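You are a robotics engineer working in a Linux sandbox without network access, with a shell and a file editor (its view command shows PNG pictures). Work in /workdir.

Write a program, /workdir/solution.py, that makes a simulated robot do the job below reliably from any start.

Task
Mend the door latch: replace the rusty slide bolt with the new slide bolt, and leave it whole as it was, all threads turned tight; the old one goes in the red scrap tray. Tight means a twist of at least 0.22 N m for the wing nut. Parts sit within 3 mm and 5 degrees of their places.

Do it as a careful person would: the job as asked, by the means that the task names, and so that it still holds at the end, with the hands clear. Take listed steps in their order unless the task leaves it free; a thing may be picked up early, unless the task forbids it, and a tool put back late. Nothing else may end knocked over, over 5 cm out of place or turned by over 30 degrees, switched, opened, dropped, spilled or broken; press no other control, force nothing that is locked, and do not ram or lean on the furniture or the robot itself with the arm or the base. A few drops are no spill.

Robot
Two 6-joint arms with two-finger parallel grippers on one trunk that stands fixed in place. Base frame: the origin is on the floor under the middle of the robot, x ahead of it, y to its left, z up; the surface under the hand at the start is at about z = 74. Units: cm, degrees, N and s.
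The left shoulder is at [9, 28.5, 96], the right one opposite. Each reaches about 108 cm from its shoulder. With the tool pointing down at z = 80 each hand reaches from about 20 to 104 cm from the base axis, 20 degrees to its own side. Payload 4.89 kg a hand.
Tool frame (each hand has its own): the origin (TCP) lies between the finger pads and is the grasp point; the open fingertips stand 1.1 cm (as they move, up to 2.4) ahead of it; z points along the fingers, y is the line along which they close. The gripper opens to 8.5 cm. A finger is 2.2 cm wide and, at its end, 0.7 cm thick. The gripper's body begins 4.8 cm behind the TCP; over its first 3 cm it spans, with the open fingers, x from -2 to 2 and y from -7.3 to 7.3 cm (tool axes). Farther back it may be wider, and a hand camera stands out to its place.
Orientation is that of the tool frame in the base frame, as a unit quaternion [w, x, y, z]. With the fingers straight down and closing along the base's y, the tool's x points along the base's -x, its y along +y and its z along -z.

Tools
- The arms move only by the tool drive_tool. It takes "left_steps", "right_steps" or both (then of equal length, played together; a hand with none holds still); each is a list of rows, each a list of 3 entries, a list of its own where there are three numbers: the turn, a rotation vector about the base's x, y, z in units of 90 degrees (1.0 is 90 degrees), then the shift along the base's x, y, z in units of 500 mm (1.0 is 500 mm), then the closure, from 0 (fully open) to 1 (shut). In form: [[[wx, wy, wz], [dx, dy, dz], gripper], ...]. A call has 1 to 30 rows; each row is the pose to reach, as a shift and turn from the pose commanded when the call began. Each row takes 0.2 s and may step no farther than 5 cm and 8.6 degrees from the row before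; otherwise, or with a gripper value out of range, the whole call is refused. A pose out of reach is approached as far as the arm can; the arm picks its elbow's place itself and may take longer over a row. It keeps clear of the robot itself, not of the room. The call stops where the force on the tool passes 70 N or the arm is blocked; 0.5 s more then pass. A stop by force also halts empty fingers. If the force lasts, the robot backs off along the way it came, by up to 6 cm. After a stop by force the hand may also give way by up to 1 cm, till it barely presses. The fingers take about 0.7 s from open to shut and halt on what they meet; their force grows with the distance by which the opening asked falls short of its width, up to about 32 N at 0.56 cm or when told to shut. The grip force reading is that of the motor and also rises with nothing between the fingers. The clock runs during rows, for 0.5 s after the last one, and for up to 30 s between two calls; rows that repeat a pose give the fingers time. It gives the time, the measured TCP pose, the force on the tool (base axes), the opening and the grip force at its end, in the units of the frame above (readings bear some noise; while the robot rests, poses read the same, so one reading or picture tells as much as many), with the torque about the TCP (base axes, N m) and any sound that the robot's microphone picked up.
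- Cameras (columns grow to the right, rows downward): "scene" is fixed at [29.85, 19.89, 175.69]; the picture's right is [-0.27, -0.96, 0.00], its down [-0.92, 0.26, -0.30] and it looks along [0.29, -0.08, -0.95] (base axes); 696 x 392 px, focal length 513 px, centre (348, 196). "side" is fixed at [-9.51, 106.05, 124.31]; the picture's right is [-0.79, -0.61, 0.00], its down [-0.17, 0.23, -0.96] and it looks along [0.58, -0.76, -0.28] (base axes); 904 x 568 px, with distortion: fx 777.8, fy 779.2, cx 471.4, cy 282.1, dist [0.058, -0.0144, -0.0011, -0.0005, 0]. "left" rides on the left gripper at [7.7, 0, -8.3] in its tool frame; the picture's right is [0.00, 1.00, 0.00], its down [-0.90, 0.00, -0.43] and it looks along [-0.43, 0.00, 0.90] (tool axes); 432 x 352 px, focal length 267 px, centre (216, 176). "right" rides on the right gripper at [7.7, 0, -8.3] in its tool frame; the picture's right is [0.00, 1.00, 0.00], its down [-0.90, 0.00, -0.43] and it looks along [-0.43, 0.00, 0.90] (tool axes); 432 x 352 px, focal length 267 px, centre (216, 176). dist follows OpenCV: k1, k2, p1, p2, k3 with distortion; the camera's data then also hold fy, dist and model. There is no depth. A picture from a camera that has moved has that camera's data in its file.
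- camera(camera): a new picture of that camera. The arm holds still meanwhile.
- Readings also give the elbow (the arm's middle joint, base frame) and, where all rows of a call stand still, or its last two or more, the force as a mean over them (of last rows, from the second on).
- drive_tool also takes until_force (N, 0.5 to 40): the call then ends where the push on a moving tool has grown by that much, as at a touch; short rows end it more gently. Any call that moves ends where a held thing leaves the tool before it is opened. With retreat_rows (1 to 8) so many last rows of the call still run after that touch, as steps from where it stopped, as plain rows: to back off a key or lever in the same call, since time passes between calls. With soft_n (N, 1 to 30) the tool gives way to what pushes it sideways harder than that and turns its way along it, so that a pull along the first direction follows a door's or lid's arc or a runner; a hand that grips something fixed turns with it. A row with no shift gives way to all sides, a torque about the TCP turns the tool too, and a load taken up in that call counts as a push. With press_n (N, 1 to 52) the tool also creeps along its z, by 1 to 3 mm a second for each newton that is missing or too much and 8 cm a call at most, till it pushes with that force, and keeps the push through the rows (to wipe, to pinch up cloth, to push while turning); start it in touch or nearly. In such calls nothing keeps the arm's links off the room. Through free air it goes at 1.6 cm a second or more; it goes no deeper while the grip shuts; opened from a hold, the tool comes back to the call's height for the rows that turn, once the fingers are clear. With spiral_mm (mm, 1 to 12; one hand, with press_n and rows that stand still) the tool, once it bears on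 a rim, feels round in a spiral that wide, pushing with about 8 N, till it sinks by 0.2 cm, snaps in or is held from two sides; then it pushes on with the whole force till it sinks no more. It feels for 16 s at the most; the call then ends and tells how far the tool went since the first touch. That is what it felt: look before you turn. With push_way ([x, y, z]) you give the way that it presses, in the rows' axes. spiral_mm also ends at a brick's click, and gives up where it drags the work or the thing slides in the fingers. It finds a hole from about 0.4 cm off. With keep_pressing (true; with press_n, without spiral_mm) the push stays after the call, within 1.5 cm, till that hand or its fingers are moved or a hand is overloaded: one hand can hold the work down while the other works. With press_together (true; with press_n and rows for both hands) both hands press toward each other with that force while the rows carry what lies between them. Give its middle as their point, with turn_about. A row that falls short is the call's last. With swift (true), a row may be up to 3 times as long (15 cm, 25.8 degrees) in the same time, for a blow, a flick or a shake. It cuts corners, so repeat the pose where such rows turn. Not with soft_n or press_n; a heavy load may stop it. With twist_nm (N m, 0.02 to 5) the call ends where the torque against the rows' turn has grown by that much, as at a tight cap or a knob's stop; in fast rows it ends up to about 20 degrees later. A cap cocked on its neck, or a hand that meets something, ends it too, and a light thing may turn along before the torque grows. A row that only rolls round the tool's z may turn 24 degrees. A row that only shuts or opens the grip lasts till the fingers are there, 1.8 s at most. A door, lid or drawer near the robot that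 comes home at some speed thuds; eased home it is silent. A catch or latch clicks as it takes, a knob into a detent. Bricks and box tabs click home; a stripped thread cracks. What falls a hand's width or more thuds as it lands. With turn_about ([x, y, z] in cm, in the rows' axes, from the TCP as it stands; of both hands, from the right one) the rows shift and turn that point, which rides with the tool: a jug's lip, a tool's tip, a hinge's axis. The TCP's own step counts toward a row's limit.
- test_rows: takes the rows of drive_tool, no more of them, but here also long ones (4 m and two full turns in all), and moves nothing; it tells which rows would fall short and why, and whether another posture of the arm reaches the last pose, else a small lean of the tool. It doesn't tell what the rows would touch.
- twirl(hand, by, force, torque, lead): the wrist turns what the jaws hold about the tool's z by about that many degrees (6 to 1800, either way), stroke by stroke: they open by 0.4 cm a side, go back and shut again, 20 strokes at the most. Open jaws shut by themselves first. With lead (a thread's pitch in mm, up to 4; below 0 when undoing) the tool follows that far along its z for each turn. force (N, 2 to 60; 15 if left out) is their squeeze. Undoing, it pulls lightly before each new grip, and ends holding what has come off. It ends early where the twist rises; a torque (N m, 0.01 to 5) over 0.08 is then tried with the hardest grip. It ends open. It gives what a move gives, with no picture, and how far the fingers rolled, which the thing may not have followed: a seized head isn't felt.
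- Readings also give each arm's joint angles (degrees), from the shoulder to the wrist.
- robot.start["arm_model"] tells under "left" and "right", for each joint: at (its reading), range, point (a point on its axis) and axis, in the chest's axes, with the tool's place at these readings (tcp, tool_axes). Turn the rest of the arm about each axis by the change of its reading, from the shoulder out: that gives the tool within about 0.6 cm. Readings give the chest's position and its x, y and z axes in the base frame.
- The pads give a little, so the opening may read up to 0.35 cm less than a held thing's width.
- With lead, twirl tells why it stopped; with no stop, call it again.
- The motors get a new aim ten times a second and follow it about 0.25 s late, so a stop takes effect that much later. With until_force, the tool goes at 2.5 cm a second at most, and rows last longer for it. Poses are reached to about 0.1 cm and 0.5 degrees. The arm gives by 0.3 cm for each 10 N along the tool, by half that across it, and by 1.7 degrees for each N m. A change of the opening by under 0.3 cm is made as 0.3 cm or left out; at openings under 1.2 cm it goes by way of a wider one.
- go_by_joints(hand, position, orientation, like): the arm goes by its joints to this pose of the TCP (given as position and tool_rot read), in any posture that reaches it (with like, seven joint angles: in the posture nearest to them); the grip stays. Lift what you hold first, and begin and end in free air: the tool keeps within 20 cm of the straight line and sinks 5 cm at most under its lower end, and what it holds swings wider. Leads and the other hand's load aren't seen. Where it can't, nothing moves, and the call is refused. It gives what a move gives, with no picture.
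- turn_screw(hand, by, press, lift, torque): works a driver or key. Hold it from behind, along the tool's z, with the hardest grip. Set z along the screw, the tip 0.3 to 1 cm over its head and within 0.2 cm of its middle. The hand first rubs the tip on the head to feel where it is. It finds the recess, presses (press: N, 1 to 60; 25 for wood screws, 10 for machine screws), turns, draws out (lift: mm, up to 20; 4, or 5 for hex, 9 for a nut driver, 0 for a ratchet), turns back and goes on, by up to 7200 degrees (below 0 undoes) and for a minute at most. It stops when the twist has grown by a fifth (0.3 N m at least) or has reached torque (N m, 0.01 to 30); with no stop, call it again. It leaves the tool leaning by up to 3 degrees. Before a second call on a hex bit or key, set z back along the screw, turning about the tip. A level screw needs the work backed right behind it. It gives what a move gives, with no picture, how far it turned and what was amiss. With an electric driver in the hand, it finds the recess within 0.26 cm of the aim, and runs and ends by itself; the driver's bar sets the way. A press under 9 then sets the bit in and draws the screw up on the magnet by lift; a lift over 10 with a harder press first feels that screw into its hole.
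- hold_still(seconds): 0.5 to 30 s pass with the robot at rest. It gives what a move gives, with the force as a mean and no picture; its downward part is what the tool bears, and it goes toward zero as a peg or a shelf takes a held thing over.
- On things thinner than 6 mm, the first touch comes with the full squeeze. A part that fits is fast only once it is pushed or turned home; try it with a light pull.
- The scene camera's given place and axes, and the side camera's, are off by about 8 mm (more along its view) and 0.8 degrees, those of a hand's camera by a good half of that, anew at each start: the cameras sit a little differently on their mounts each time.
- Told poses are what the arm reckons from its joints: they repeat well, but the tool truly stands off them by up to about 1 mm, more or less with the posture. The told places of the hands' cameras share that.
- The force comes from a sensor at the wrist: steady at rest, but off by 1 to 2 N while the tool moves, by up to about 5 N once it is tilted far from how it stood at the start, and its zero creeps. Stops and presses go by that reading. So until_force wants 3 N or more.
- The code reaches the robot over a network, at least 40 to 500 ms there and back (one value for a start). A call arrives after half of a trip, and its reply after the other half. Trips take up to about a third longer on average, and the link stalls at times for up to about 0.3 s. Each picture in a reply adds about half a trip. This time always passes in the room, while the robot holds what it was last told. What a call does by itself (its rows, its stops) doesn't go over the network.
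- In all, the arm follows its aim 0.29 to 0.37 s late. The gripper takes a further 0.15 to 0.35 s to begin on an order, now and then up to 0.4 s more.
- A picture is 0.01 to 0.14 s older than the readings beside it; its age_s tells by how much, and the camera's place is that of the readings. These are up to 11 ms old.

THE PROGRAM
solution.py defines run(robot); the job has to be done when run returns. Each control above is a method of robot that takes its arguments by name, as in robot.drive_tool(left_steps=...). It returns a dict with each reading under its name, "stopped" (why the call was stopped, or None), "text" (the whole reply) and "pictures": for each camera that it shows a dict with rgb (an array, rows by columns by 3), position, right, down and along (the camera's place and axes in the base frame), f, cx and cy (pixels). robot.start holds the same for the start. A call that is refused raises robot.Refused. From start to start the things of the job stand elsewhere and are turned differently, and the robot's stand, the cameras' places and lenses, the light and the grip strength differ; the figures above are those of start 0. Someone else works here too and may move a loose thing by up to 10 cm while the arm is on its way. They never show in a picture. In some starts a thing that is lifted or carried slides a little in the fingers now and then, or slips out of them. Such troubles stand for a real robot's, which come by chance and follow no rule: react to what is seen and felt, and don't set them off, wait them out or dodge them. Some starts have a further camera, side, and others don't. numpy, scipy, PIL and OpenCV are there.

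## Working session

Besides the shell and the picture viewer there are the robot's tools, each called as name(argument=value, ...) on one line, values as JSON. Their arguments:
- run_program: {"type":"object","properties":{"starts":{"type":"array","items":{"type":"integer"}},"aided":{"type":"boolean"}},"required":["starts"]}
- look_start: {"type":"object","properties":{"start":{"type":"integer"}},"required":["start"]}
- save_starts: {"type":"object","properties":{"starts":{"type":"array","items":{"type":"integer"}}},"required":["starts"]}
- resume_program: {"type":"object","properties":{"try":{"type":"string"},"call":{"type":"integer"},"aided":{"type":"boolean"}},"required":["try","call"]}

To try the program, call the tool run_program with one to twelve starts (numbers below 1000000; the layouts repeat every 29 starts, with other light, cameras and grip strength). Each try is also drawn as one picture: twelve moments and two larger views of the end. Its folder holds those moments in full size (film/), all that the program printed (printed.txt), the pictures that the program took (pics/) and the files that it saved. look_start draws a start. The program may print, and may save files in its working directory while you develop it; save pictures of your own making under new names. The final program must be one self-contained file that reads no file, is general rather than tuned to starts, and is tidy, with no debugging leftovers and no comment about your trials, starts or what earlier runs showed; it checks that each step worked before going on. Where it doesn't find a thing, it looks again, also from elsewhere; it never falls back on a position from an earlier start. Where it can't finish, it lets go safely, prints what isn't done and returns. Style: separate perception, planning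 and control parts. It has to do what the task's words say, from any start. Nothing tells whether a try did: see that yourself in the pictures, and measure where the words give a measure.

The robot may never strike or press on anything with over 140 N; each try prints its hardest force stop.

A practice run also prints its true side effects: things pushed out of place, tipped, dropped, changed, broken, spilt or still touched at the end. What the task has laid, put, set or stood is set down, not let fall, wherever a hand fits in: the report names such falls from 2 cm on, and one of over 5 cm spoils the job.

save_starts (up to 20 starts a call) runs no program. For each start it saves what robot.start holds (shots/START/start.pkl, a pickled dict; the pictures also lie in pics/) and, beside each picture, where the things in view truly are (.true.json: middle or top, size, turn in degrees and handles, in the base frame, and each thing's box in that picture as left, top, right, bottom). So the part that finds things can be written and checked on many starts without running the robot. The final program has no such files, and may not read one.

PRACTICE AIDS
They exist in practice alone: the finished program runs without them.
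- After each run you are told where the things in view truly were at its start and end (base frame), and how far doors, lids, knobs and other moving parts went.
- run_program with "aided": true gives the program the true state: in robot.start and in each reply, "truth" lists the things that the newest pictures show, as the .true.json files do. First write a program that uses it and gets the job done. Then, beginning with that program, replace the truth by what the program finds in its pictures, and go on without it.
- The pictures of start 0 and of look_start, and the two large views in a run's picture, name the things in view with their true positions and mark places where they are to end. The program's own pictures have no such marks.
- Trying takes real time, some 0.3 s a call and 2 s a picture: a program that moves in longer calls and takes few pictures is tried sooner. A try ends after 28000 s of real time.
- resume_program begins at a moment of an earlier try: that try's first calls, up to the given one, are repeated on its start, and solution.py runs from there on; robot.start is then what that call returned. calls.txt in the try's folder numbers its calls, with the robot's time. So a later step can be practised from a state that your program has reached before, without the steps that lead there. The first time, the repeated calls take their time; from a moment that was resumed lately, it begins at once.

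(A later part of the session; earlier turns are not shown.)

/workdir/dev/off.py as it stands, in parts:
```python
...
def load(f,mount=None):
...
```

View /workdir/runs/038_start725/film.png

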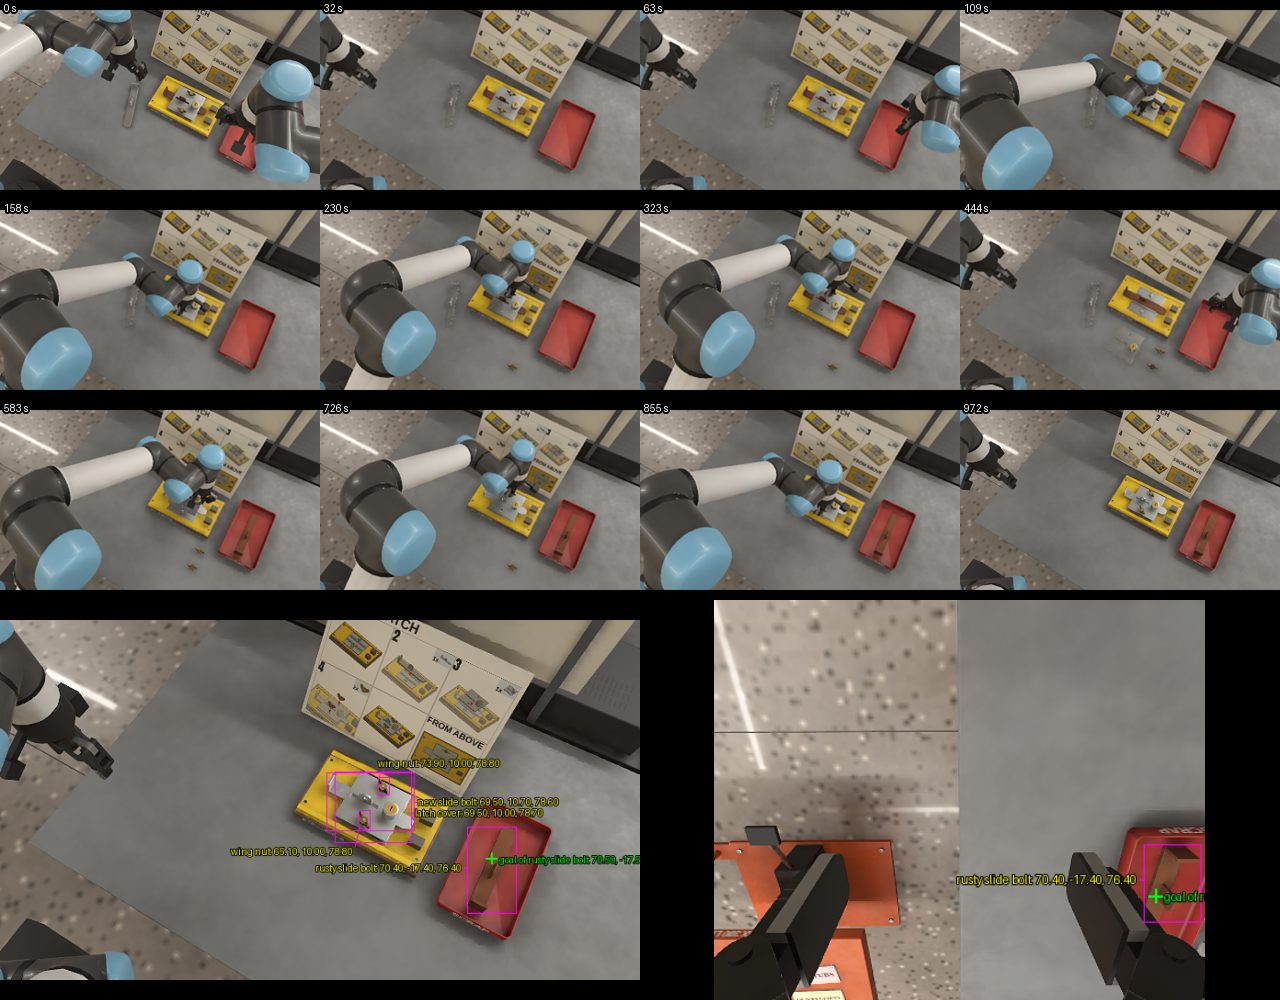

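```bash
cd /workdir; for s in 724 725 726 727 728; do echo "== $s"; cat runs/038_start$s/printed.txt; done; grep -nE "0\.45|TIGHT" solution.py | head -20; ls runs/038_start725; head -5 runs/038_start725/calls.txt; tail -12 runs/038_start725/calls.txt
```

```text
== 724
The latch is mended.
== 725
cover: it slipped in the fingers
new bolt: it slipped in the fingers
wing nut: it slipped in the fingers
The latch is mended.
== 726
wing nut: it slipped in the fingers
The latch is mended.
== 727
The latch is mended.
== 728
The latch is mended.
1264:TIGHT = 0.45
1523:            while len(twists) < 3 and np.mean(twists) > TIGHT:
1526:            if np.mean(twists) > TIGHT:
calls.txt
film
film.png
pics
printed.txt
solution.py
1 2.4 s drive_tool
2 5.6 s drive_tool
3 5.7 s camera
4 8.9 s test_rows
5 12.3 s drive_tool
536 956.3 s camera
537 956.4 s test_rows
538 959.4 s drive_tool
539 959.4 s camera
540 959.6 s test_rows
541 959.7 s test_rows
542 961.7 s drive_tool
543 961.8 s camera
544 961.9 s test_rows
545 964.9 s drive_tool
546 964.9 s camera
547 972.4 s drive_tool
```

View /workdir/runs/038_start726/film.png

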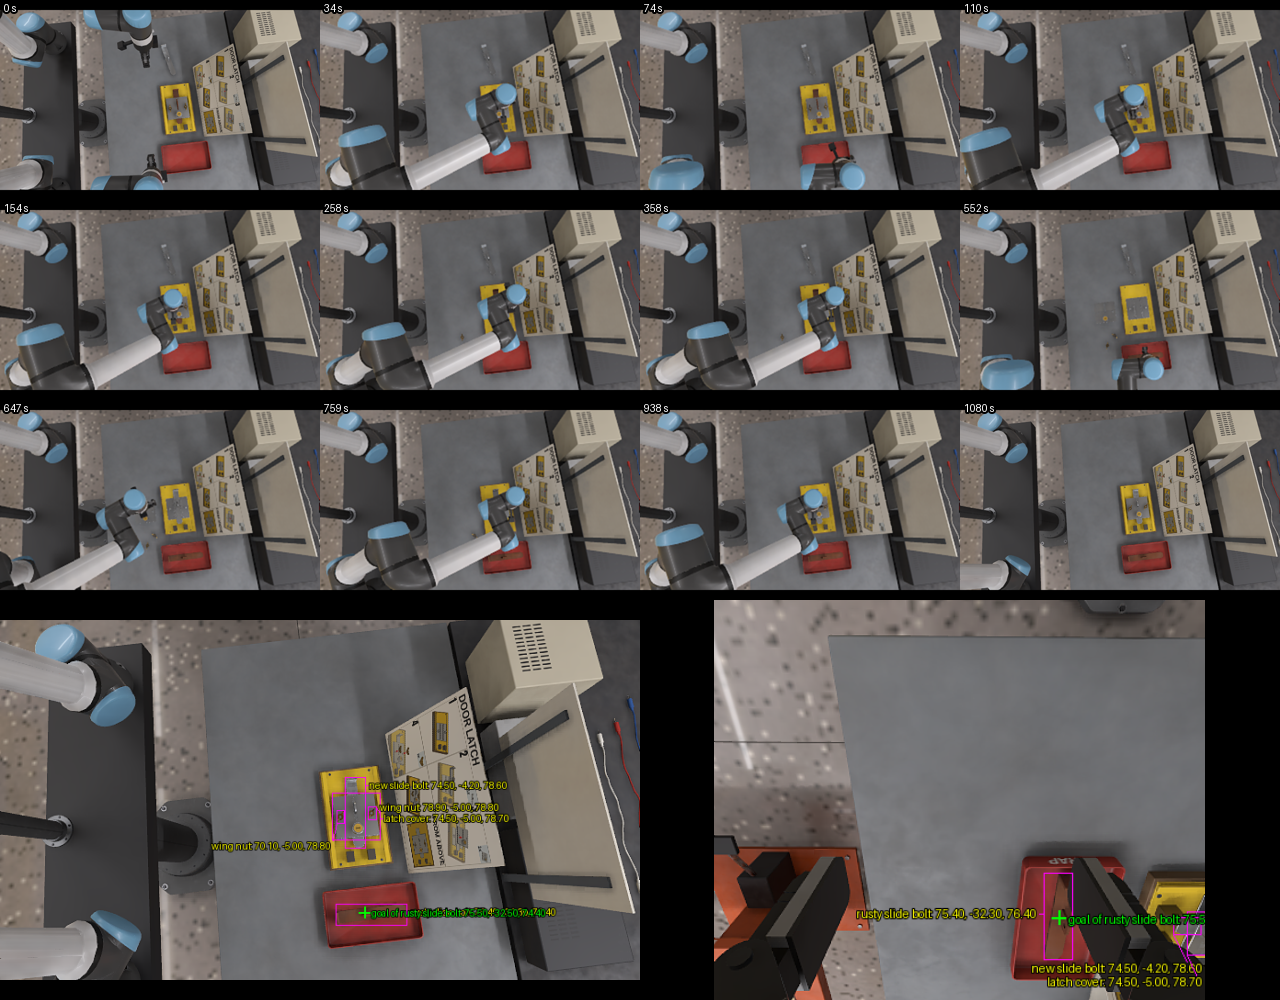

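```bash
cd /workdir; sed -n 1255,1784p solution.py
```

```text
# The job
# ---------------------------------------------------------------------------

TRAVEL_HEIGHT = TABLE + 14.0
HIGH = TABLE + 31.0
NEAR_EDGE, FAR_EDGE, SIDE_EDGE = 30.0, 110.0, 58.0
HOVER = 4.0
NUT_GRIP = 2.72
CLEAR_OF_WINGS = 4.8
TIGHT = 0.45
ATTEMPTS = 40


class Failure(Exception):
    """The job can't go on."""


class Hands:
    """The two arms, of which one works while the other waits at the side."""

    def __init__(self, robot, kit):
        self.robot, self.kit = robot, kit
        self.arms = {side: Arm(robot, side) for side in ("left", "right")}
        self.latch_for = {}
        self.arm = None

    def use(self, side):
        """Each arm has its own idea of the latch's place, since each reckons a little off."""
        if self.arm is not self.arms[side]:
            self.park()
            self.arm = self.arms[side]
            self.kit.board.pose = self.latch_for.get(side, self.kit.board.pose)
        return self.arm

    def use_for(self, y):
        return self.use("left" if y > -1.0 else "right")

    def park(self):
        if self.arm is not None:
            self.travel(pose(42, 50 if self.arm.side == "left" else -50, HIGH), WIDE)
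            self.arm = None

    @property
    def front(self):
        board = self.kit.board.pose
        return np.inf if board is None else board[0, 3] + FRONT_OF_LEAFLET - 2

    def travel(self, goal, opening):
        """Bring the empty hand up, over and down to a pose."""
        arm = self.arm
        if arm.aim[2, 3] < TRAVEL_HEIGHT - 0.5:
            arm.move(raised(arm.aim, TRAVEL_HEIGHT - arm.aim[2, 3]))
        above = raised(goal, max(TRAVEL_HEIGHT - goal[2, 3], 0))
        arm.move(*route(arm.aim, above, self.front), goal, opening=opening)

    def look_from(self, x, y, z, yaw):
        """A view from there, or from as near as the arm gets while clear of the leaflet."""
        shoulder = np.array([0.0, 40.0 if self.arm.side == "left" else -40.0])
        back = shoulder - (x, y)
        for step in range(0, 30, 2):
            spot = (x, y) + step * back / np.linalg.norm(back)
            goal = pose(*spot, np.clip(TRAVEL_HEIGHT + 2 * (spot[0] - self.front), z, HIGH), yaw)
            if self.arm.reaches(goal):
                break
        self.travel(goal, WIDE)
        return self.arm.look().blank_out(self.kit.leaflet)


class Finder:
    """Moves the cameras about to find the things."""

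    def __init__(self, hands):
        self.hands, self.kit = hands, hands.kit

    def hints(self, thing, centre, radius):
        """Where the scene camera suggests that a thing lies, likeliest first."""
        self.hands.park()
        picture = self.hands.robot.camera(camera="scene")["pictures"]["scene"]
        area = rectangle(NEAR_EDGE, min(self.hands.front + 26, FAR_EDGE), -SIDE_EDGE, SIDE_EDGE)
        views = [View(picture).confine(ring(area, TABLE))]
        for known in (self.kit.leaflet, self.kit.tray, self.kit.board):
            views[0].blank_out(known)
        others = self.kit.besides(thing)
        places = [fit(views, thing, start, others, FLAT, (4, 3, 2))
                  for start in search(views, thing, others, centre, radius, 0.6, keep=60)]
        places.sort(key=lambda place: -support(views, thing, place, others)
                    - 0.3 * colour_share(views, thing, place))
        return [place for k, place in enumerate(places)
                if all(distance(place, better) > 6 for better in places[:k])][:4]

    def survey(self):
        """Find the latch, the tray and the new bolt, and learn how the hands' cameras sit."""
        hands, kit = self.hands, self.kit
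        for side in hands.arms:
            hands.use(side)
        hints = self.hints(kit.shut_latch, (65, 0), 35)
        grid = [pose(x, y) for x in (70, 50) for y in (0, 20, -20)]
        if not any(self.measure_latch(guess) for guess in hints + grid):
            raise Failure("the latch was not found")
        for thing in (kit.tray, kit.new_bolt):
            self.locate(thing, self.hints(thing, kit.board.pose[:2, 3] - (5, 0), 50))

    def measure_latch(self, guess):
        """Fit the latch's place and each hand camera's mount to views from several sides.

        The latch looks much the same when turned end for end, so each view weighs that anew.
        """
        hands, kit, latch = self.hands, self.kit, self.kit.shut_latch
        x, y = guess[:2, 3]
        hands.use_for(y)
        overviews = [hands.look_from(x - 4, y, HIGH, 0)]
        starts = search(overviews, latch, (), (x, y), 14, 0.3, keep=4)
        _, place = best_fit(overviews, latch, starts, (), FLAT)
        if place is None or colour_share(overviews, latch, place) < 0.5:
            return False
        kit.board.pose = place
        for side in sorted(hands.arms, key=lambda side: side != hands.arm.side):
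            mount, views = hands.use(side).mount, []
            mount.error, mount.clarity = np.eye(4), 1.0
            x, y = place[:2, 3]
            for dx, dy, dz, yaw in ((0, 0, 12, 0), (0, 0, 12, -40), (0, 0, 0, -90), (-2, -6, 0, 0),
                                    (-2, 6, 0, 0), (0, 0, 0, 90)):
                views.append(hands.look_from(x + dx, y + dy, TRAVEL_HEIGHT + dz, yaw))
                place = max(place, place @ pose(yaw=180), key=lambda p: support(views, latch, p))
                place = fit(views, latch, place, (), FLAT, (14, 10, 7, 5, 3, 2), mount=mount)
            scores = [support([view], latch, place) for view in views]
            if np.mean(scores) < LIKELY or min(scores) < 0.65 * max(scores):
                kit.board.pose, hands.latch_for = None, {}
                return False
            kit.board.pose = hands.latch_for[side] = place
            mount.clarity = min(np.mean(scores) / CRISP, 1)
            overviews.append(views[0])
        kit.cover.pose = place @ pose(z=COVER_SEAT)
        kit.old_bolt.pose = place @ pose(0, BOLT_Y, BOLT_SEAT)
        for nut, side in zip(kit.nuts, (-1, 1)):
            nut.pose = place @ pose(side * STUD_OFFSET, 0, NUT_SEAT)
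        kit.leaflet.pose = leaflet_pose(overviews, kit)
        return True

    def locate(self, thing, hints=None):
        """Measure a thing's pose: where it should be, and failing that all over the table."""
        for guess in [thing.pose] if hints is None else hints:
            if self.confirm(thing, guess):
                return
        last = (self.kit.board.pose if thing.pose is None else thing.pose)[:2, 3]
        grid = patch((-26, -12, 2), range(-42, 43, 14), 0)[:, :2] + self.kit.board.pose[:2, 3]
        for centre in sorted([last, *grid], key=lambda point: np.linalg.norm(point - last)):
            self.hands.use_for(centre[1])
            views = [self.hands.look_from(*centre, TABLE + 24, yaw) for yaw in (-45, 45)]
            found = recognise(views, thing, self.kit, centre)
            if found is not None and self.confirm(thing, found):
                return
        raise Failure(f"the {thing.name} was not found")

    def confirm(self, thing, guess):
        """Look at a guessed pose from two sides; follow the thing if it lies farther off."""
        hands, kit = self.hands, self.kit
        for _ in range(3):
            x, y, _ = transform(guess, thing.shape.middle)
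            if hands.arm is None or not hands.arm.reaches(pose(x - 6, y, TRAVEL_HEIGHT)):
                hands.use_for(y)
            height = max(TRAVEL_HEIGHT, TABLE + 1.4 * thing.shape.radius)
            across = wrapped(yaw_of(guess), 180)
            views = [hands.look_from(x, y, height, yaw)
                     for yaw in (across - np.copysign(75, across), across)]
            found = recognise(views, thing, kit, (x, y), guess)
            if found is None:
                return False
            thing.pose = found
            if distance(found, guess) < 3 and abs(wrapped(yaw_of(found) - across, 180)) < 25:
                self.check_latch(views)
                return True
            guess = found
        return True

    def check_latch(self, views):
        """Correct the latch's place for the arm's present posture, if the views show it well."""
        board = self.kit.board
        if np.hypot(*(self.hands.arm.hand - board.pose)[:2, 3]) < 8:
            others = self.kit.besides(board)
            score, place = best_fit(views, board, [self.hands.latch_for[self.hands.arm.side]],
                                    others, SLIGHT, (4, 3, 2))
            if score > LIKELY:
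                board.pose = place


class Wrench:
    """Turns a wing nut on its stud by half turns, with the fingers on its hub."""

    def __init__(self, arm, stud, height):
        self.arm, self.stud, self.height = arm, stud, height

    def hand_at(self, yaw):
        return pose(*self.stud.pose[:2, 3], TABLE + self.height + NUT_GRIP, yaw)

    def grip_again(self, yaw):
        """Let go, roll to that yaw and grip the hub."""
        arm = self.arm
        level = self.hand_at(yaw_of(arm.aim))
        rolls = spread([level, self.hand_at(yaw)], 1, 23)
        stopped = arm.drive(([arm.aim, level], CLEAR_OF_WINGS), (rolls, CLEAR_OF_WINGS),
                            (rolls[-1:] * 2, SHUT))
        if stopped or not 1.3 < arm.width < 2.3:
            raise Setback(stopped or "the wing nut is not between the fingers")

    def turn(self, yaw, step=23, **limits):
        """Turn the gripped nut to that yaw.  Tells whether the turn was stopped."""
        arm = self.arm
        start = yaw_of(arm.aim)
        rolls = spread([arm.aim, arm.aim @ pose(yaw=yaw - start)], 1, step)
        stopped = arm.drive((rolls, SHUT), **limits)
        risen = (yaw_of(arm.aim) - start) / 360 * THREAD_PITCH
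        self.height = np.clip(self.height + risen, NUT_SEAT, THREAD_START + 0.1)
        return stopped is not None

    def wind_back(self):
        """Grip the nut again, with as long a clockwise turn ahead as the wrist allows."""
        yaw = yaw_of(self.arm.aim)
        self.grip_again(yaw + 180 if yaw + 180 < MOST_YAW else yaw)

    def turn_in(self, angle):
        if yaw_of(self.arm.aim) - angle < -98:
            self.wind_back()
        self.turn(yaw_of(self.arm.aim) - angle)

    def on_thread(self):
        """Whether the gripped nut stays on under a light pull; if not, it is lifted off."""
        before = self.arm.aim
        stays = self.arm.feel(raised(before, 0.7), 4, 0.1)
        if stays:
            self.arm.drive(([before], SHUT))
        return stays

    def undo(self):
        """Unscrew the gripped nut; it ends in the fingers, off its thread."""
        if self.height > THREAD_START - 0.15:
            self.turn_in(40)  # A nut that has barely caught the thread jams when turned back.
        for _ in range(24):
            self.turn(90)
            if self.height > THREAD_START - 0.01 and not self.on_thread():
                return
            self.grip_again(-90)
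        raise Setback("the wing nut does not come off")

    def start(self, held):
        """Catch the thread with the held nut, which rests on it.  Tells whether it caught."""
        arm = self.arm
        axis = pose(*(arm.aim @ held)[:3, 3], yaw_of(arm.aim))
        pressed = raised(axis, -0.12)
        frames = spread([axis, pressed, pose(*pressed[:3, 3], -90)], 1)
        arm.drive(([frame @ inverse(axis) @ arm.aim for frame in frames], SHUT), twist_nm=0.3)
        return self.on_thread()

    def do_up(self):
        """Screw the started nut down and tighten it.  Tells whether it got tight."""
        for _ in range(20):
            self.wind_back()
            near_seat = self.height < NUT_SEAT + 0.2
            if self.turn(-90, 8 if near_seat else 23, twist_nm=0.2) and self.tighten():
                return True
        return False

    def tighten(self):
        """Turn on in small steps till the twist stays high enough, or turns out to be low."""
        arm = self.arm
        for _ in range(80):
            self.turn_in(3)
            twists = [arm.twist]
            while len(twists) < 3 and np.mean(twists) > TIGHT:
                arm.set_opening(SHUT)
                twists.append(arm.twist)
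            if np.mean(twists) > TIGHT:
                return True
            if yaw_of(arm.aim) < -90 and abs(arm.twist) < 0.1:
                return False
        return False


class Job:
    """Takes the latch apart and puts it together again, checking each step."""

    def __init__(self, robot):
        self.kit = kit = Kit()
        self.hands = Hands(robot, kit)
        self.finder = Finder(self.hands)
        self.studs = [Stud(kit, nut, side) for nut, side in zip(kit.nuts, (-1, 1))]
        self.wishes = {kit.nuts[0]: (-22, -14), kit.nuts[1]: (-15, -14), kit.cover: (-19, 0),
                       kit.old_bolt: (-20, -20), kit.new_bolt: (-20, 20)}
        self.held, self.held_width = None, 0.0

    def steps(self):
        return [("finding the things", self.finder.survey),
                ("taking off the wing nuts", self.take_off_nuts),
                ("taking off the cover", self.take_off_cover),
                ("putting the rusty bolt in the tray", self.scrap_old_bolt),
                ("laying in the new bolt", self.lay_in_new_bolt),
                ("putting on the cover", self.put_on_cover),
                ("tightening the wing nuts", self.put_on_nuts),
                ("checking the new bolt's place", self.set_new_bolt)]

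    def take_off_nuts(self):
        for nut in self.kit.nuts:
            self.bring(self.spot(nut))

    def take_off_cover(self):
        self.bring(self.spot(self.kit.cover))

    def scrap_old_bolt(self):
        self.finder.locate(self.kit.old_bolt)
        self.bring(Scrap(self.kit, self.kit.old_bolt))

    def lay_in_new_bolt(self):
        self.bring(Seat(self.kit, self.kit.new_bolt, pose(0, BOLT_Y, BOLT_SEAT)))

    def put_on_cover(self):
        self.bring(Seat(self.kit, self.kit.cover, pose(z=COVER_SEAT)))

    def put_on_nuts(self):
        for stud in reversed(self.studs):
            self.bring(stud)

    def set_new_bolt(self):
        """The covered bolt is free to slide, so the work since may have shifted it."""
        seat = Seat(self.kit, self.kit.new_bolt, pose(0, BOLT_Y, BOLT_SEAT), (0.25, 0.12, 0.25))
        self.bring(seat, self.slide)

    def spot(self, thing, shunned=()):
        return Spot(self.kit, thing, self.wishes[thing], shunned)

    def bring(self, place, means=None):
        """Bring a thing to a place, from wherever it is or falls, till it is seen there."""
        thing = place.thing
        for attempt in range(ATTEMPTS + 1):
            try:
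                self.use_arm_for(place)
                if place.anchor is self.kit.tray:
                    self.finder.locate(place.anchor)
                self.finder.locate(thing)
                if place.holds():
                    return
                if attempt < ATTEMPTS:
                    self.use_arm_for(place)
                    (means or self.transfer)(place)
            except Setback as setback:
                print(f"{thing.name}: {setback}")
            self.let_go()
        raise Failure(f"the {thing.name} did not get to its place")

    def use_arm_for(self, place):
        y = place.anchor.pose[1, 3]
        if place.thing is self.kit.new_bolt or place.thing is self.kit.old_bolt:
            y = (y + place.thing.middle[1]) / 2
        self.hands.use_for(y)

    def plan(self, place, arms, grasp_in_use=None):
        """The first of the arms that reaches far enough, with its grasp and offset; or None."""
        ways = list(itertools.islice(transfers(place, grasp_in_use), 20))
        for arm, (grasp, offset, hands) in itertools.product(arms, ways):
            if all(arm.reaches(raised(hand, HOVER)) for hand in hands):
                return arm, grasp, offset
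        return None

    def transfer(self, place):
        """One go at it.  A thing that can't go straight there is first laid on the table."""
        thing, hands = place.thing, self.hands
        arms = sorted(hands.arms.values(), key=lambda arm: arm is not hands.arm)
        way = None if place.exact and tilt_of(thing.pose) > 5 else self.plan(place, arms)
        if way is None:
            place = self.spot(thing)
            way = self.plan(place, arms)
        if way is None:
            self.drag_clear(thing)
            return
        arm, grasp, offset = way
        hands.use(arm.side)
        self.pick(thing, grasp)
        shunned = []
        while not self.put(place, grasp, offset):
            if isinstance(place, Spot):
                shunned.append(offset[:3, 3])
            place = self.spot(thing, shunned)
            way = self.plan(place, [arm], grasp)
            if way is None or len(shunned) > 2:
                raise Setback("there is no room to set it down")
            offset = way[2]

    def slide(self, seat):
        """Push or pull the covered bolt along its channel to its seat."""
        arm = self.hands.arm
        self.pick(seat.thing, tab_grasp())
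        self.held = None
        x, y, _ = (seat.pose - seat.thing.pose)[:3, 3]
        arm.feel(nudged(arm.aim, (x, y, 0)), 14, 0.2)

    def drag_clear(self, thing):
        """Draw a thing that can't be gripped where it lies a little way into the open."""
        arm, hands = self.hands.arm, dragging_hands(self.kit, thing)
        if hands is None or thing.on_stud:
            raise Setback("there is no way to grip it")
        start, goal = hands
        thing.drags.append(thing.middle + (goal - start)[:3, 3])
        self.hands.travel(raised(start, HOVER), SHUT)
        if arm.feel(raised(start, -0.5), 3, 0.2):
            goal[2, 3] = arm.aim[2, 3]
            poses = [arm.aim] * 8 + spread([arm.aim, goal], 0.2)
            arm.drive((poses, SHUT), press_n=6, until_force=14)
        else:
            thing.misses.append(start)
        arm.move(raised(arm.hand, HOVER))

    def pick(self, thing, grasp):
        """Grip a thing, and unscrew it if it is a nut on a stud."""
        arm, others = self.hands.arm, self.kit.besides(thing)
        self.hands.travel(thing.pose @ grasp.hand @ pose(z=HOVER), grasp.opening)
        play = (0.3, 0.3, 1e-4, 1e-4, 1e-4, 3)
        score, seen = best_fit([arm.look()], thing, [thing.pose], others, play, (5, 3, 2))
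        if score < LIKELY - 0.1 or distance(seen, thing.pose) > 0.5:
            raise Setback("it is no longer where it was")
        thing.pose = seen

        hand, wrench = thing.pose @ grasp.hand, None
        if thing.on_stud:
            thing.stud.tight, wrench = False, Wrench(arm, thing.stud, thing.pose[2, 3] - TABLE)
            hand = wrench.hand_at(yaw_of(hand))
        arm.move(hand @ pose(z=HOVER - 1))
        if arm.feel(hand, 5, 0.4) and distance(arm.aim, hand) > 0.3:
            thing.misses.append(hand)
            raise Setback("the fingers met something on their way down")
        arm.set_opening(SHUT)
        astray = arm.width < grasp.width - 0.4 and clamps_other(self.kit, thing, hand, arm.width)
        if astray or not arm.grips(0, grasp.width + 0.5):
            thing.misses.append(hand)
            raise Setback("the fingers missed it")

        if wrench:
            wrench.undo()
            self.held = inverse(grasp.hand)
        else:
            aside = transform(inverse(arm.hand) @ thing.pose, grasp.pinch)[1]
            centred = nudged(thing.pose, -aside * arm.hand[:3, 1])
            score, seen = best_fit([arm.look()], thing, [centred], others, play, (5, 3, 2))
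            self.held = inverse(arm.hand) @ (seen if score > LIKELY else centred)
        thing.pose, self.held_width = arm.hand @ self.held, arm.width

    def expect_in_hand(self, thing):
        thing.pose = self.hands.arm.hand @ self.held
        if not self.hands.arm.grips(self.held_width - 0.35, self.held_width + 0.35):
            raise Setback("it slipped in the fingers")

    def carry(self, place, grasp, offset):
        """Lift the held thing and take it to just above its place."""
        arm, thing = self.hands.arm, place.thing
        start, goal = arm.aim, place.anchor.pose @ offset @ inverse(self.held)
        path = carrying_path(place, self.held, grasp.width, start, goal)
        try:
            if arm.feel(path[0], 14, 0.5):
                thing.misses.append(start)
                raise Setback("it is stuck")
            arm.move(*path)
        finally:
            self.expect_in_hand(thing)

    def put(self, place, grasp, offset):
        """Carry the held thing to a place and lower it in.  Tells whether it got there."""
        arm, thing, tray = self.hands.arm, place.thing, self.kit.tray
        self.carry(place, grasp, offset)
        for shift in place.shifts:
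            view = arm.look()
            if place.exact:
                score, seen = pose_in_hand(view, thing, thing.pose)
                if score < LIKELY:
                    return False
                thing.pose, self.held = seen, inverse(arm.hand) @ seen
                self.finder.check_latch([view])
            elif place.anchor is tray and colour_share([view], tray, tray.pose) < 0.5:
                return False

            goal = nudged(place.anchor.pose @ offset, shift)
            hand = goal @ inverse(self.held)
            try:
                arm.move(raised(hand, arm.aim[2, 3] - hand[2, 3]))
                touched = arm.feel(raised(hand, -1.5), 3, 0.2)
            finally:
                self.expect_in_hand(thing)
            if touched and thing.pose[2, 3] < goal[2, 3] + place.gap and self.fasten(place):
                self.held, place.set_down = None, True
                return True
            arm.move(raised(arm.aim, 0.9))
            self.expect_in_hand(thing)
        return False

    def fasten(self, place):
        """Screw a nut on and tighten it; other things need nothing.  Tells whether it stays."""
        if isinstance(place, Stud):
            wrench = Wrench(self.hands.arm, place, THREAD_START - THREAD_PITCH / 2)
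            if not wrench.start(self.held):
                return False
            self.held, place.thing.pose = None, place.pose
            place.tight = wrench.do_up()
            place.thing.pose = wrench.hand_at(yaw_of(self.hands.arm.aim) - 90) @ pose(z=-NUT_GRIP)
        return True

    def let_go(self):
        """Set down whatever is held, open the fingers and draw them back."""
        arm = self.hands.arm
        if arm is None or arm.opening == WIDE:
            return
        if self.held is not None and arm.width > 0.2:
            arm.feel(raised(arm.aim, -10), 3, 0.3)
        self.held = None
        if arm.opening == SHUT:
            arm.set_opening(max(arm.width + 1.5, 2.5))
        arm.drive((spread([arm.aim, arm.aim @ pose(z=HOVER)], 1.5), arm.opening))


def run(robot):
    job = Job(robot)
    steps = job.steps()
    try:
        while steps:
            steps[0][1]()
            steps.pop(0)
        print("The latch is mended.")
    except (Failure, Setback, robot.Refused) as trouble:
        print(f"Stopped: {trouble}.  Not done: {'; '.join(name for name, _ in steps)}.")
    try:
        job.let_go()
        job.hands.park()
    except (Setback, robot.Refused) as trouble:
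        print(f"The hand could not be parked: {trouble}.")
```

```bash
cd /workdir; ls; ls -t dev | head -60; ls *.md dev/*.md dev/*.txt 2>/dev/null; ls runs | awk -F_ '{print $1}' | uniq -c | tr '\n' ' '; grep -nE "THREAD_|NUT_SEAT *=|MOST_YAW *=" solution.py | head -20; grep -n -A8 "def twist" solution.py
```

```text
__pycache__
dev
pics
runs
shots
solution.py
src
start0
v
side.py
fb.py
falls.py
cov.py
src_v36
solution_v36.py
inject.py
wrap.py
shove.py
survey.py
tumble.py
off.py
tb.py
sm.py
o2.py
ed.py
mk.sh
mfit4.py
mounts.pkl
mounts_full.pkl
mfit3.py
dims.json
mfit2.py
mfit.py
crop.py
tl.py
aided1.py
lib1.py
pk.py
lib0.py
mont.py
summ.py
      1 003       1 004       1 005       1 006       1 007       1 008       3 009      10 010       1 011       3 012      12 013       1 014      12 015      12 016      12 017      12 018      12 019      12 020      12 021      12 022      12 023       6 024       3 025      12 026      12 027      12 028      12 029      12 030      12 031      12 032       6 033       6 034      12 035      12 036      12 037       5 038 221:NUT_SEAT = 3.72
222:THREAD_START = 4.5
223:THREAD_PITCH = 0.125
883:MOST_YAW = 125.0
948:        offset = raised(self.offset, THREAD_START - NUT_SEAT) @ pose(yaw=90 - yaw_of(grasp.hand))
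1466:        risen = (yaw_of(arm.aim) - start) / 360 * THREAD_PITCH
1467:        self.height = np.clip(self.height + risen, NUT_SEAT, THREAD_START + 0.1)
1490:        if self.height > THREAD_START - 0.15:
1494:            if self.height > THREAD_START - 0.01 and not self.on_thread():
1749:            wrench = Wrench(self.hands.arm, place, THREAD_START - THREAD_PITCH / 2)
642:def twist_pose(twist):
643-    return nudged(np.eye(4), twist[:3], twist[3:])
644-
645-
646-def fit(views, thing, start, others, play, reaches=(8, 5, 3, 2, 2), axes=np.eye(4), mount=None):
647-    """Move a thing from a rough pose till its edges lie on those in the views.
648-
649-    The play is along the given axes, else the base's.  With a mount, that is
650-    corrected as well.  Returns the thing's pose.
--
1188:    def twist(self):
1189-        return self.readings[f"{self.side}_moment"][2]
1190-
1191-    def look(self):
1192-        picture = self.robot.camera(camera=self.side)["pictures"][self.side]
1193-        return View(picture, self.mount, self.hand, self.width)
1194-
1195-    def rows(self, steps):
1196-        """The robot's rows for steps of (pose, opening), as arguments of a call."""
```

```bash
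cd /workdir; grep -rlEi "twist|moment" runs/*/printed.txt | head -40; cat dev/mk.sh
```

```text
runs/003_start0/printed.txt
runs/004_start0/printed.txt
runs/011_start0/printed.txt
#!/bin/bash
cd /workdir
cat src/*.py > solution.py
if [ "$1" != final ]; then cat dev/wrap.py "$@" >> solution.py; fi
python3 -m py_compile solution.py && wc -l solution.py; rm -rf __pycache__
awk 'length>100{print FILENAME": "FNR}' src/*.py
```

```bash
cd /workdir; cat dev/wrap.py; for r in 003 004; do echo "=== $r"; wc -l runs/${r}_start0/printed.txt; grep -iE "twist|moment|tight" runs/${r}_start0/printed.txt | cut -c1-260 | head -40; done
```

```text
# ======================= practice wrapper (not part of the final program) ===================
import pickle as _pk, time as _tm, traceback as _tb
np.set_printoptions(precision=2, suppress=True, linewidth=200)
_LOG = open("log.txt", "w")
_S = dict(n=0, calls=0, truth={}, job=None, clock=0.0, drops=0)
def _log(*a):
    print("[%d %.0f]" % (_S["calls"], _S["clock"]), *a, file=_LOG, flush=True)
def _sh(P):
    return "None" if P is None else "(%.2f %.2f %.2f y%.1f t%.1f)" % (*P[:3, 3], yaw_of(P), tilt_of(P))
_NAMES = {"wing nut": "wing nut", "cover": "latch cover", "rusty bolt": "rusty slide bolt", "new bolt": "new slide bolt", "scrap tray": "red scrap tray"}
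def _vs(thing):
    out = ""
    best = None
    for t in _S["truth"].get(_NAMES.get(thing.name), []):
        if thing.pose is None: break
        d = thing.middle - t["centre"]
        if best is None or np.linalg.norm(d) < np.linalg.norm(best[0]): best = d, t
    if best: out = " err %s yaw %.1f truetilt %.1f" % (best[0], wrapped(yaw_of(thing.pose) - best[1]["yaw"] - 90, 180), best[1]["tilt"])
    return out
class _Proxy:
    def __init__(self, robot):
        self._r = robot; self.Refused = robot.Refused; self.start = robot.start; self._last = robot.start
    def _note(self, r):
        _S["calls"] += 1
        if "clock" in r: _S["clock"] = r["clock"]
        if r.get("truth"):
            new = {}
            for t in r["truth"]:
                if "centre" in t: new.setdefault(t["name"], []).append(t)
            _S["truth"] = new
    def camera(self, camera):
        r = self._r.camera(camera=camera); self._note(r); _S["n"] += 1
        job = _S["job"]; kit = job.kit
        st = {k: v for k, v in self._last.items() if k not in ("pictures", "truth", "arm_model")}
        d = dict(pictures=r["pictures"], truth=r.get("truth"), state=st,
                 kit={k: getattr(kit, k).pose for k in ("board", "cover", "old_bolt", "new_bolt", "tray", "leaflet")}, nuts=[n.pose for n in kit.nuts],
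                 mount=job.hands.arms[camera].mount.error.copy() if camera != "scene" else None, clarity=job.hands.arms[camera].mount.clarity if camera != "scene" else 1, told=job.hands.arms[camera].mount.told if camera != "scene" else None, reply={k: v for k, v in r.items() if k not in ("pictures", "truth")}, held=getattr(job, "held", None))
        who = [f.name for f in _tb.extract_stack()[-6:-1] if f.name not in ("look", "look_from", "<listcomp>", "wrapper")][-1]
        name = "%03d_%s_%s.pkl" % (_S["n"], who, camera[0])
        _pk.dump(d, open(name, "wb")); _log("   pic", name)
        return r
    def test_rows(self, **kw):
        r = self._r.test_rows(**kw); _S["calls"] += 1
        if "every row is in reach" not in r["text"]: _log("   test:", r["text"][:200].replace("\n", " "))
        return r
    def __getattr__(self, name):
        def call(**kw):
            try: r = getattr(self._r, name)(**kw)
            except self.Refused as e:
                _log("REFUSED", name, e, kw); raise
            self._note(r); self._last = r
            side = "left" if "left_steps" in kw or kw.get("hand") == "left" else "right"
            rows = kw.get(side + "_steps", [])
            w, x, y, z = r[side + "_tool_rot"]; H = pose(*r[side + "_position"]); H[:3, :3] = Rotation.from_quat([x, y, z, w]).as_matrix() @ np.diag([-1, 1, -1])
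            extra = " | ".join(l for l in r["text"].split("\n") if not l.startswith(("left_", "right_", "chest", "clock", "left joints", "right joints", "stopped in", "truth")))
            who = [f.name for f in _tb.extract_stack()[-5:-1] if f.name not in ("drive", "wrapper")]
            _log("    ", side[0], "<".join(who[::-1][:2]), len(rows), {k: v for k, v in kw.items() if not k.endswith("steps")} or "", _sh(H), "w%.2f" % r[side + "_width"],
                 "F", np.array(r[side + "_ft_force"]), "M", np.array(r[side + "_moment"]), (r["stopped"] or "")[:60], extra[:200])
            return r
        return call
def _trace(owner, name, after=None, before=None):
    f = owner[name] if isinstance(owner, dict) else getattr(owner, name)
    def wrapper(*a, **k):
        if before: before(*a, **k)
        t = _tm.process_time()
        try: r = f(*a, **k)
        except Exception as e:
            _log(name, "raised", repr(e)); raise
        if after: _log(name, after(r, *a, **k), "cpu %.1f" % (_tm.process_time() - t))
        return r
    if isinstance(owner, dict): owner[name] = wrapper
    else: setattr(owner, name, wrapper)
_G = globals()
def _top(r): return max(r, key=lambda e: e[0], default=(0, None))
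_trace(_G, "fits", lambda r, v, th, st, *a, **k: "  %s n%d %.2f %s" % (th.name, len(st), _top(r)[0], _sh(_top(r)[1])))
_trace(_G, "recognise", lambda r, v, th, *a, **k: "%s %s" % (th.name, _sh(r)))
_trace(_G, "pose_in_hand", lambda r, v, th, ex: "%s %.2f %s expected %s%s" % (th.name, r[0], _sh(r[1]), _sh(ex), _vs(type("T", (), dict(name=th.name, pose=r[1], middle=transform(r[1], th.shape.middle)))) if r[1] is not None else ""))
_trace(_G, "leaflet_pose", lambda r, *a: _sh(r))
_trace(Finder, "hints", lambda r, s, th, *a: "%s %s" % (th.name, [_sh(p) for p in r]))
_trace(Finder, "measure_latch", lambda r, s, g: "%s %s" % (r, {k: _sh(v) + " c%.2f" % s.hands.arms[k].mount.clarity for k, v in s.hands.latch_for.items()}))
_trace(Finder, "locate", lambda r, s, th, *a: "%s %s%s" % (th.name, _sh(th.pose), _vs(th)))
_trace(Job, "plan", lambda r, s, place, *a, **k: "%s %s -> %s" % (type(place).__name__, place.thing.name, r and (r[0].side, _sh(r[1].hand), r[1].width, _sh(r[2]))))
_trace(Job, "pick", lambda r, s, th, g: "%s held %s%s" % (th.name, _sh(s.held), _vs(th)))
_trace(Job, "put", lambda r, s, place, *a: "%s %s %s" % (place.thing.name, r, _sh(place.thing.pose)))
_trace(Job, "bring", lambda r, s, place, *a: "=== %s %s done" % (place.thing.name, type(place).__name__))
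for _n in ("undo", "start", "do_up", "tighten", "on_thread"):
    if hasattr(Wrench, _n): _trace(Wrench, _n, lambda r, s, *a: "%s h%.2f" % (r, s.height))
_init = Job.__init__
def _job_init(self, robot):
    _S["job"] = self; _init(self, robot)
Job.__init__ = _job_init
_run = run
def run(robot):
    try: _run(_Proxy(robot))
    except Exception:
        _log(_tb.format_exc()); print(_tb.format_exc()[-900:])
    print("calls", _S["calls"], "clock", _S["clock"], "pics", _S["n"])
=== 003
38 runs/003_start0/printed.txt
left_moment: [-0.03, 0.04, -0.01]
right_moment: [0.0, 0.03, -0.01]
dict_keys(['stopped', 'text', 'clock', 'left_position', 'left_tool_rot', 'left_ft_force', 'left_moment', 'left_width', 'left_grasp_force', 'left_joint angles', 'left_elbow', 'right_position', 'right_tool_rot', 'right_ft_force', 'right_moment', 'right_width', '
=== 004
36 runs/004_start0/printed.txt
left_moment: [-0.04, 0.08, 0.0]
right_moment: [-0.03, -0.02, 0.0]
dict_keys(['stopped', 'text', 'clock', 'left_position', 'left_tool_rot', 'left_ft_force', 'left_moment', 'left_width', 'left_grasp_force', 'left_joint angles', 'left_elbow', 'right_position', 'right_tool_rot', 'right_ft_force', 'right_moment', 'right_width', '
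```

```bash
cd /workdir; ls runs/02*/ -d | head -3; f=$(ls runs/021_*/printed.txt | head -1); wc -l $f; head -70 $f | cut -c1-220
```

```text
runs/020_start341/
runs/020_start354/
runs/020_start355/
5 runs/021_start365/printed.txt
wing nut: it is no longer where it was
wing nut: it slipped in the fingers
wing nut: it slipped in the fingers
Stopped: harness done.  Not done: tumble.
calls 531 clock 1013.4 pics 108
```

```bash
cd /workdir; grep -l "tighten True" runs/*/log.txt 2>/dev/null | wc -l; f=$(grep -l "tighten True" runs/*/log.txt | tail -1); echo $f; echo ---- undo; grep -nE "turn<undo|undo" $f | head -8 | cut -c1-200; echo ---- tighten; n=$(grep -n "tighten True" $f | head -1 | cut -d: -f1); sed -n "$((n-32)),${n}p" $f | cut -c1-200
```

```text
79
runs/028_start451/log.txt
---- undo
73:[74 106]      l turn<undo 8  (75.12 0.08 80.47 y90.2 t0.1) w1.67 F [-1.6  1.5  2.5] M [-0.1  -0.14 -0.04]  
74:[75 111]      l grip_again<undo 12  (75.11 0.07 80.50 y-90.0 t0.3) w1.67 F [-0.3  0.7 -1. ] M [-0.09 -0.04 -0.02]  
75:[76 114]      l turn<undo 8  (75.14 0.03 80.58 y90.3 t0.1) w1.67 F [-1.5  0.9  3. ] M [-0.06 -0.18 -0.05]  
76:[77 118]      l grip_again<undo 12  (75.13 0.02 80.58 y-89.8 t0.2) w1.67 F [-1.4  1.1 -0.5] M [-0.1  -0.19 -0.02]  
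77:[78 121]      l turn<undo 8  (75.13 0.09 80.62 y90.4 t0.3) w1.67 F [-1.1  0.7  1.7] M [-0.02 -0.13 -0.04]  
78:[79 127]      l grip_again<undo 12  (75.12 0.07 80.60 y-90.2 t0.2) w1.67 F [-1.2  0.1 -0.4] M [-0.02 -0.12  0.  ]  
79:[80 129]      l turn<undo 8  (75.13 0.05 80.66 y90.0 t0.2) w1.67 F [-1.6  1.2  2.2] M [-0.14 -0.16 -0.05]  
80:[81 134]      l grip_again<undo 12  (75.13 0.04 80.69 y-89.9 t0.0) w1.67 F [-1.4  0.6  0.4] M [-0.11 -0.19  0.02]  
---- tighten
[586 970]      l turn<do_up 8 {'twist_nm': 0.2} (83.93 0.09 80.99 y-89.7 t0.3) w1.67 F [-1.4  0.5  0. ] M [-0.05 -0.18  0.05]  
[587 975]      l grip_again<wind_back 12  (83.92 0.11 80.94 y90.2 t0.4) w1.67 F [-0.9 -0.8 -0.1] M [ 0.03 -0.16  0.04]  
[588 978]      l turn<do_up 8 {'twist_nm': 0.2} (83.92 0.04 80.87 y-89.7 t0.3) w1.67 F [-2.  -0.5 -0.8] M [ 0.02 -0.17  0.02]  
[589 984]      l grip_again<wind_back 12  (83.94 0.10 80.98 y90.2 t0.5) w1.67 F [-1.1  1.1  2.4] M [-0.16 -0.08  0.03]  
[590 986]      l turn<do_up 8 {'twist_nm': 0.2} (83.92 0.03 80.92 y-89.8 t0.3) w1.67 F [-0.5  0.3 -0.2] M [-0.07 -0.07  0.05]  
[591 991]      l grip_again<wind_back 12  (83.95 0.07 80.80 y90.1 t0.0) w1.67 F [ 0.4  0.2 -0.7] M [-0.09  0.04  0.01]  
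[592 995]      l turn<do_up 8 {'twist_nm': 0.2} (83.94 0.07 80.74 y-89.9 t0.2) w1.67 F [-0.7 -0.1 -0.6] M [-0.04 -0.11  0.02]  
[593 1000]      l grip_again<wind_back 12  (83.93 0.08 80.84 y90.2 t0.3) w1.67 F [-0.8  0.6  0.9] M [-0.08 -0.08  0.  ]  
[594 1003]      l turn<do_up 8 {'twist_nm': 0.2} (83.94 0.07 80.80 y-89.7 t0.2) w1.67 F [-1.   0.1 -0.8] M [-0.03 -0.1   0.04]  
[595 1008]      l grip_again<wind_back 12  (83.92 0.06 80.71 y90.4 t0.2) w1.67 F [-0.9  1.1 -1.1] M [-0.16 -0.14  0.  ]  
[596 1011]      l turn<do_up 8 {'twist_nm': 0.2} (83.93 0.07 80.64 y-89.8 t0.2) w1.67 F [-0.1 -0.2 -0.3] M [-0.03 -0.04 -0.01]  
[597 1017]      l grip_again<wind_back 12  (83.94 0.08 80.71 y90.1 t0.3) w1.67 F [-0.2  0.4  2.2] M [-0.07 -0.04  0.01]  
[598 1022]      l turn<do_up 23 {'twist_nm': 0.2} (83.92 0.07 80.67 y-89.9 t0.1) w1.67 F [-0.7  0.3 -0.8] M [-0.07 -0.08  0.06]  
[599 1027]      l grip_again<wind_back 12  (83.93 0.08 80.57 y90.3 t0.4) w1.67 F [-0.5 -0.7 -1.1] M [ 0.06 -0.08  0.02]  
[600 1033]      l turn<do_up 23 {'twist_nm': 0.2} (83.91 0.07 80.51 y-89.6 t0.2) w1.67 F [-1.   0.  -2.9] M [-0.03 -0.12  0.04]  
[601 1039]      l grip_again<wind_back 12  (83.94 0.07 80.60 y90.2 t0.5) w1.67 F [-1.1  0.2  1.3] M [-0.02 -0.15  0.01]  
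[602 1041]      l turn<do_up 23 {'twist_nm': 0.2} (83.93 0.05 80.56 y50.2 t0.4) w1.61 F [-1.2  0.  -0.9] M [-0.06 -0.19 -0.21] stopped in row 7 (left hand): the torque grew by the amount  
[603 1042]      l turn<turn_in 1  (83.94 0.06 80.56 y48.3 t0.3) w1.56 F [-0.7  0.4 -0.4] M [-0.06 -0.09  0.18]  
[604 1043]      l turn<turn_in 1  (83.94 0.06 80.55 y45.5 t0.3) w1.61 F [-0.5  0.5  0.9] M [-0.08 -0.01  0.28]  
[605 1044]      l turn<turn_in 1  (83.94 0.06 80.55 y42.5 t0.3) w1.61 F [-0.1  0.4 -1.2] M [-0.11 -0.05  0.34]  
[606 1045]      l turn<turn_in 1  (83.94 0.06 80.55 y39.6 t0.3) w1.61 F [-0.9  0.4 -1. ] M [-0.11 -0.13  0.39]  
[607 1046]      l turn<turn_in 1  (83.94 0.05 80.55 y36.7 t0.3) w1.61 F [-0.5 -0.4 -0.5] M [-0.06 -0.04  0.46]  
[608 1048]      l set_opening<tighten 3  (83.94 0.05 80.55 y36.3 t0.3) w1.61 F [ 0.3 -1.3 -1. ] M [-0.01 -0.08  0.19]  
[609 1049]      l turn<turn_in 1  (83.94 0.05 80.55 y34.0 t0.3) w1.61 F [-0.3  0.  -0.7] M [-0.02 -0.01  0.48]  
[610 1050]      l set_opening<tighten 3  (83.94 0.05 80.55 y33.5 t0.3) w1.61 F [ 0.   0.6 -0.4] M [0.13 0.05 0.29]  
[611 1051]      l turn<turn_in 1  (83.94 0.06 80.55 y30.9 t0.3) w1.65 F [-0.6  1.  -1. ] M [-0.13 -0.08  0.54]  
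[612 1053]      l set_opening<tighten 3  (83.94 0.06 80.55 y30.3 t0.3) w1.65 F [ 0.2  1.  -1.2] M [0.08 0.04 0.33]  
[613 1054]      l turn<turn_in 1  (83.94 0.06 80.55 y28.1 t0.3) w1.65 F [-0.8  0.3 -1.2] M [ 0.05 -0.13  0.61]  
[614 1055]      l set_opening<tighten 3  (83.94 0.06 80.55 y27.7 t0.4) w1.65 F [-0.8 -1.1 -1.3] M [-0.03 -0.19  0.29]  
[615 1056]      l turn<turn_in 1  (83.94 0.06 80.55 y25.1 t0.3) w1.65 F [-1.4 -0.5 -1.6] M [ 0.2  -0.27  0.54]  
[616 1058]      l set_opening<tighten 3  (83.94 0.06 80.55 y24.8 t0.4) w1.65 F [-1.4 -1.3 -1.4] M [-0.17 -0.14  0.42]  
[617 1059]      l set_opening<tighten 3  (83.94 0.06 80.55 y24.7 t0.4) w1.65 F [-0.4  0.9 -1.7] M [ 0.09 -0.11  0.4 ]  
[617 1059] tighten True h3.73 cpu 0.0
```

```bash
cd /workdir; ls shots | head -3; f=$(ls shots/*/pics/*scene.true.json shots/*/*scene.true.json 2>/dev/null | head -1); echo $f; python3 -c "
import json,sys
d=json.load(open('$f'))
for t in (d if isinstance(d,list) else d.get('things',d)): print(t)
" | cut -c1-600
```

```text
0
1
10
shots/0/pics/000_scene.true.json
{'name': 'new slide bolt', 'centre': [57.8, 30.5, 76.0], 'size': [19.5, 3.2, 4.0], 'yaw': -159.0, 'tilt': 0, 'foot_top_z': [74.0, 78.0], 'box': [230, 195, 297, 282]}
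{'name': 'latch cover', 'centre': [69.5, 10.0, 78.7], 'size': [12.0, 12.0, 2.7], 'yaw': -90.0, 'tilt': 0, 'foot_top_z': [77.4, 80.1], 'box': [312, 125, 384, 192]}
{'name': 'wing nut', 'centre': [65.1, 10.0, 78.8], 'size': [4.2, 1.7, 2.2], 'yaw': -90.0, 'tilt': 0, 'foot_top_z': [77.7, 79.8], 'box': [343, 170, 363, 180]}
{'name': 'wing nut', 'centre': [73.9, 10.0, 78.8], 'size': [4.2, 1.7, 2.2], 'yaw': -90.0, 'tilt': 0, 'foot_top_z': [77.7, 79.8], 'box': [332, 131, 352, 142]}
{'name': 'rusty slide bolt', 'centre': [69.5, 10.8, 78.6], 'size': [19.5, 3.2, 4.0], 'yaw': -90.0, 'tilt': 0, 'foot_top_z': [76.6, 80.6], 'box': [295, 142, 391, 179]}
{'name': 'red scrap tray', 'top': [70.5, -17.5, 74.4], 'size': [13.8, 24.8], 'yaw': -90.0}
{'name': 'red scrap tray', 'centre': [70.5, -17.5, 75.5], 'size': [15.0, 26.0, 3.0], 'yaw': -90.0, 'tilt': 0, 'foot_top_z': [74.0, 77.0], 'box': [419, 66, 526, 189]}
```

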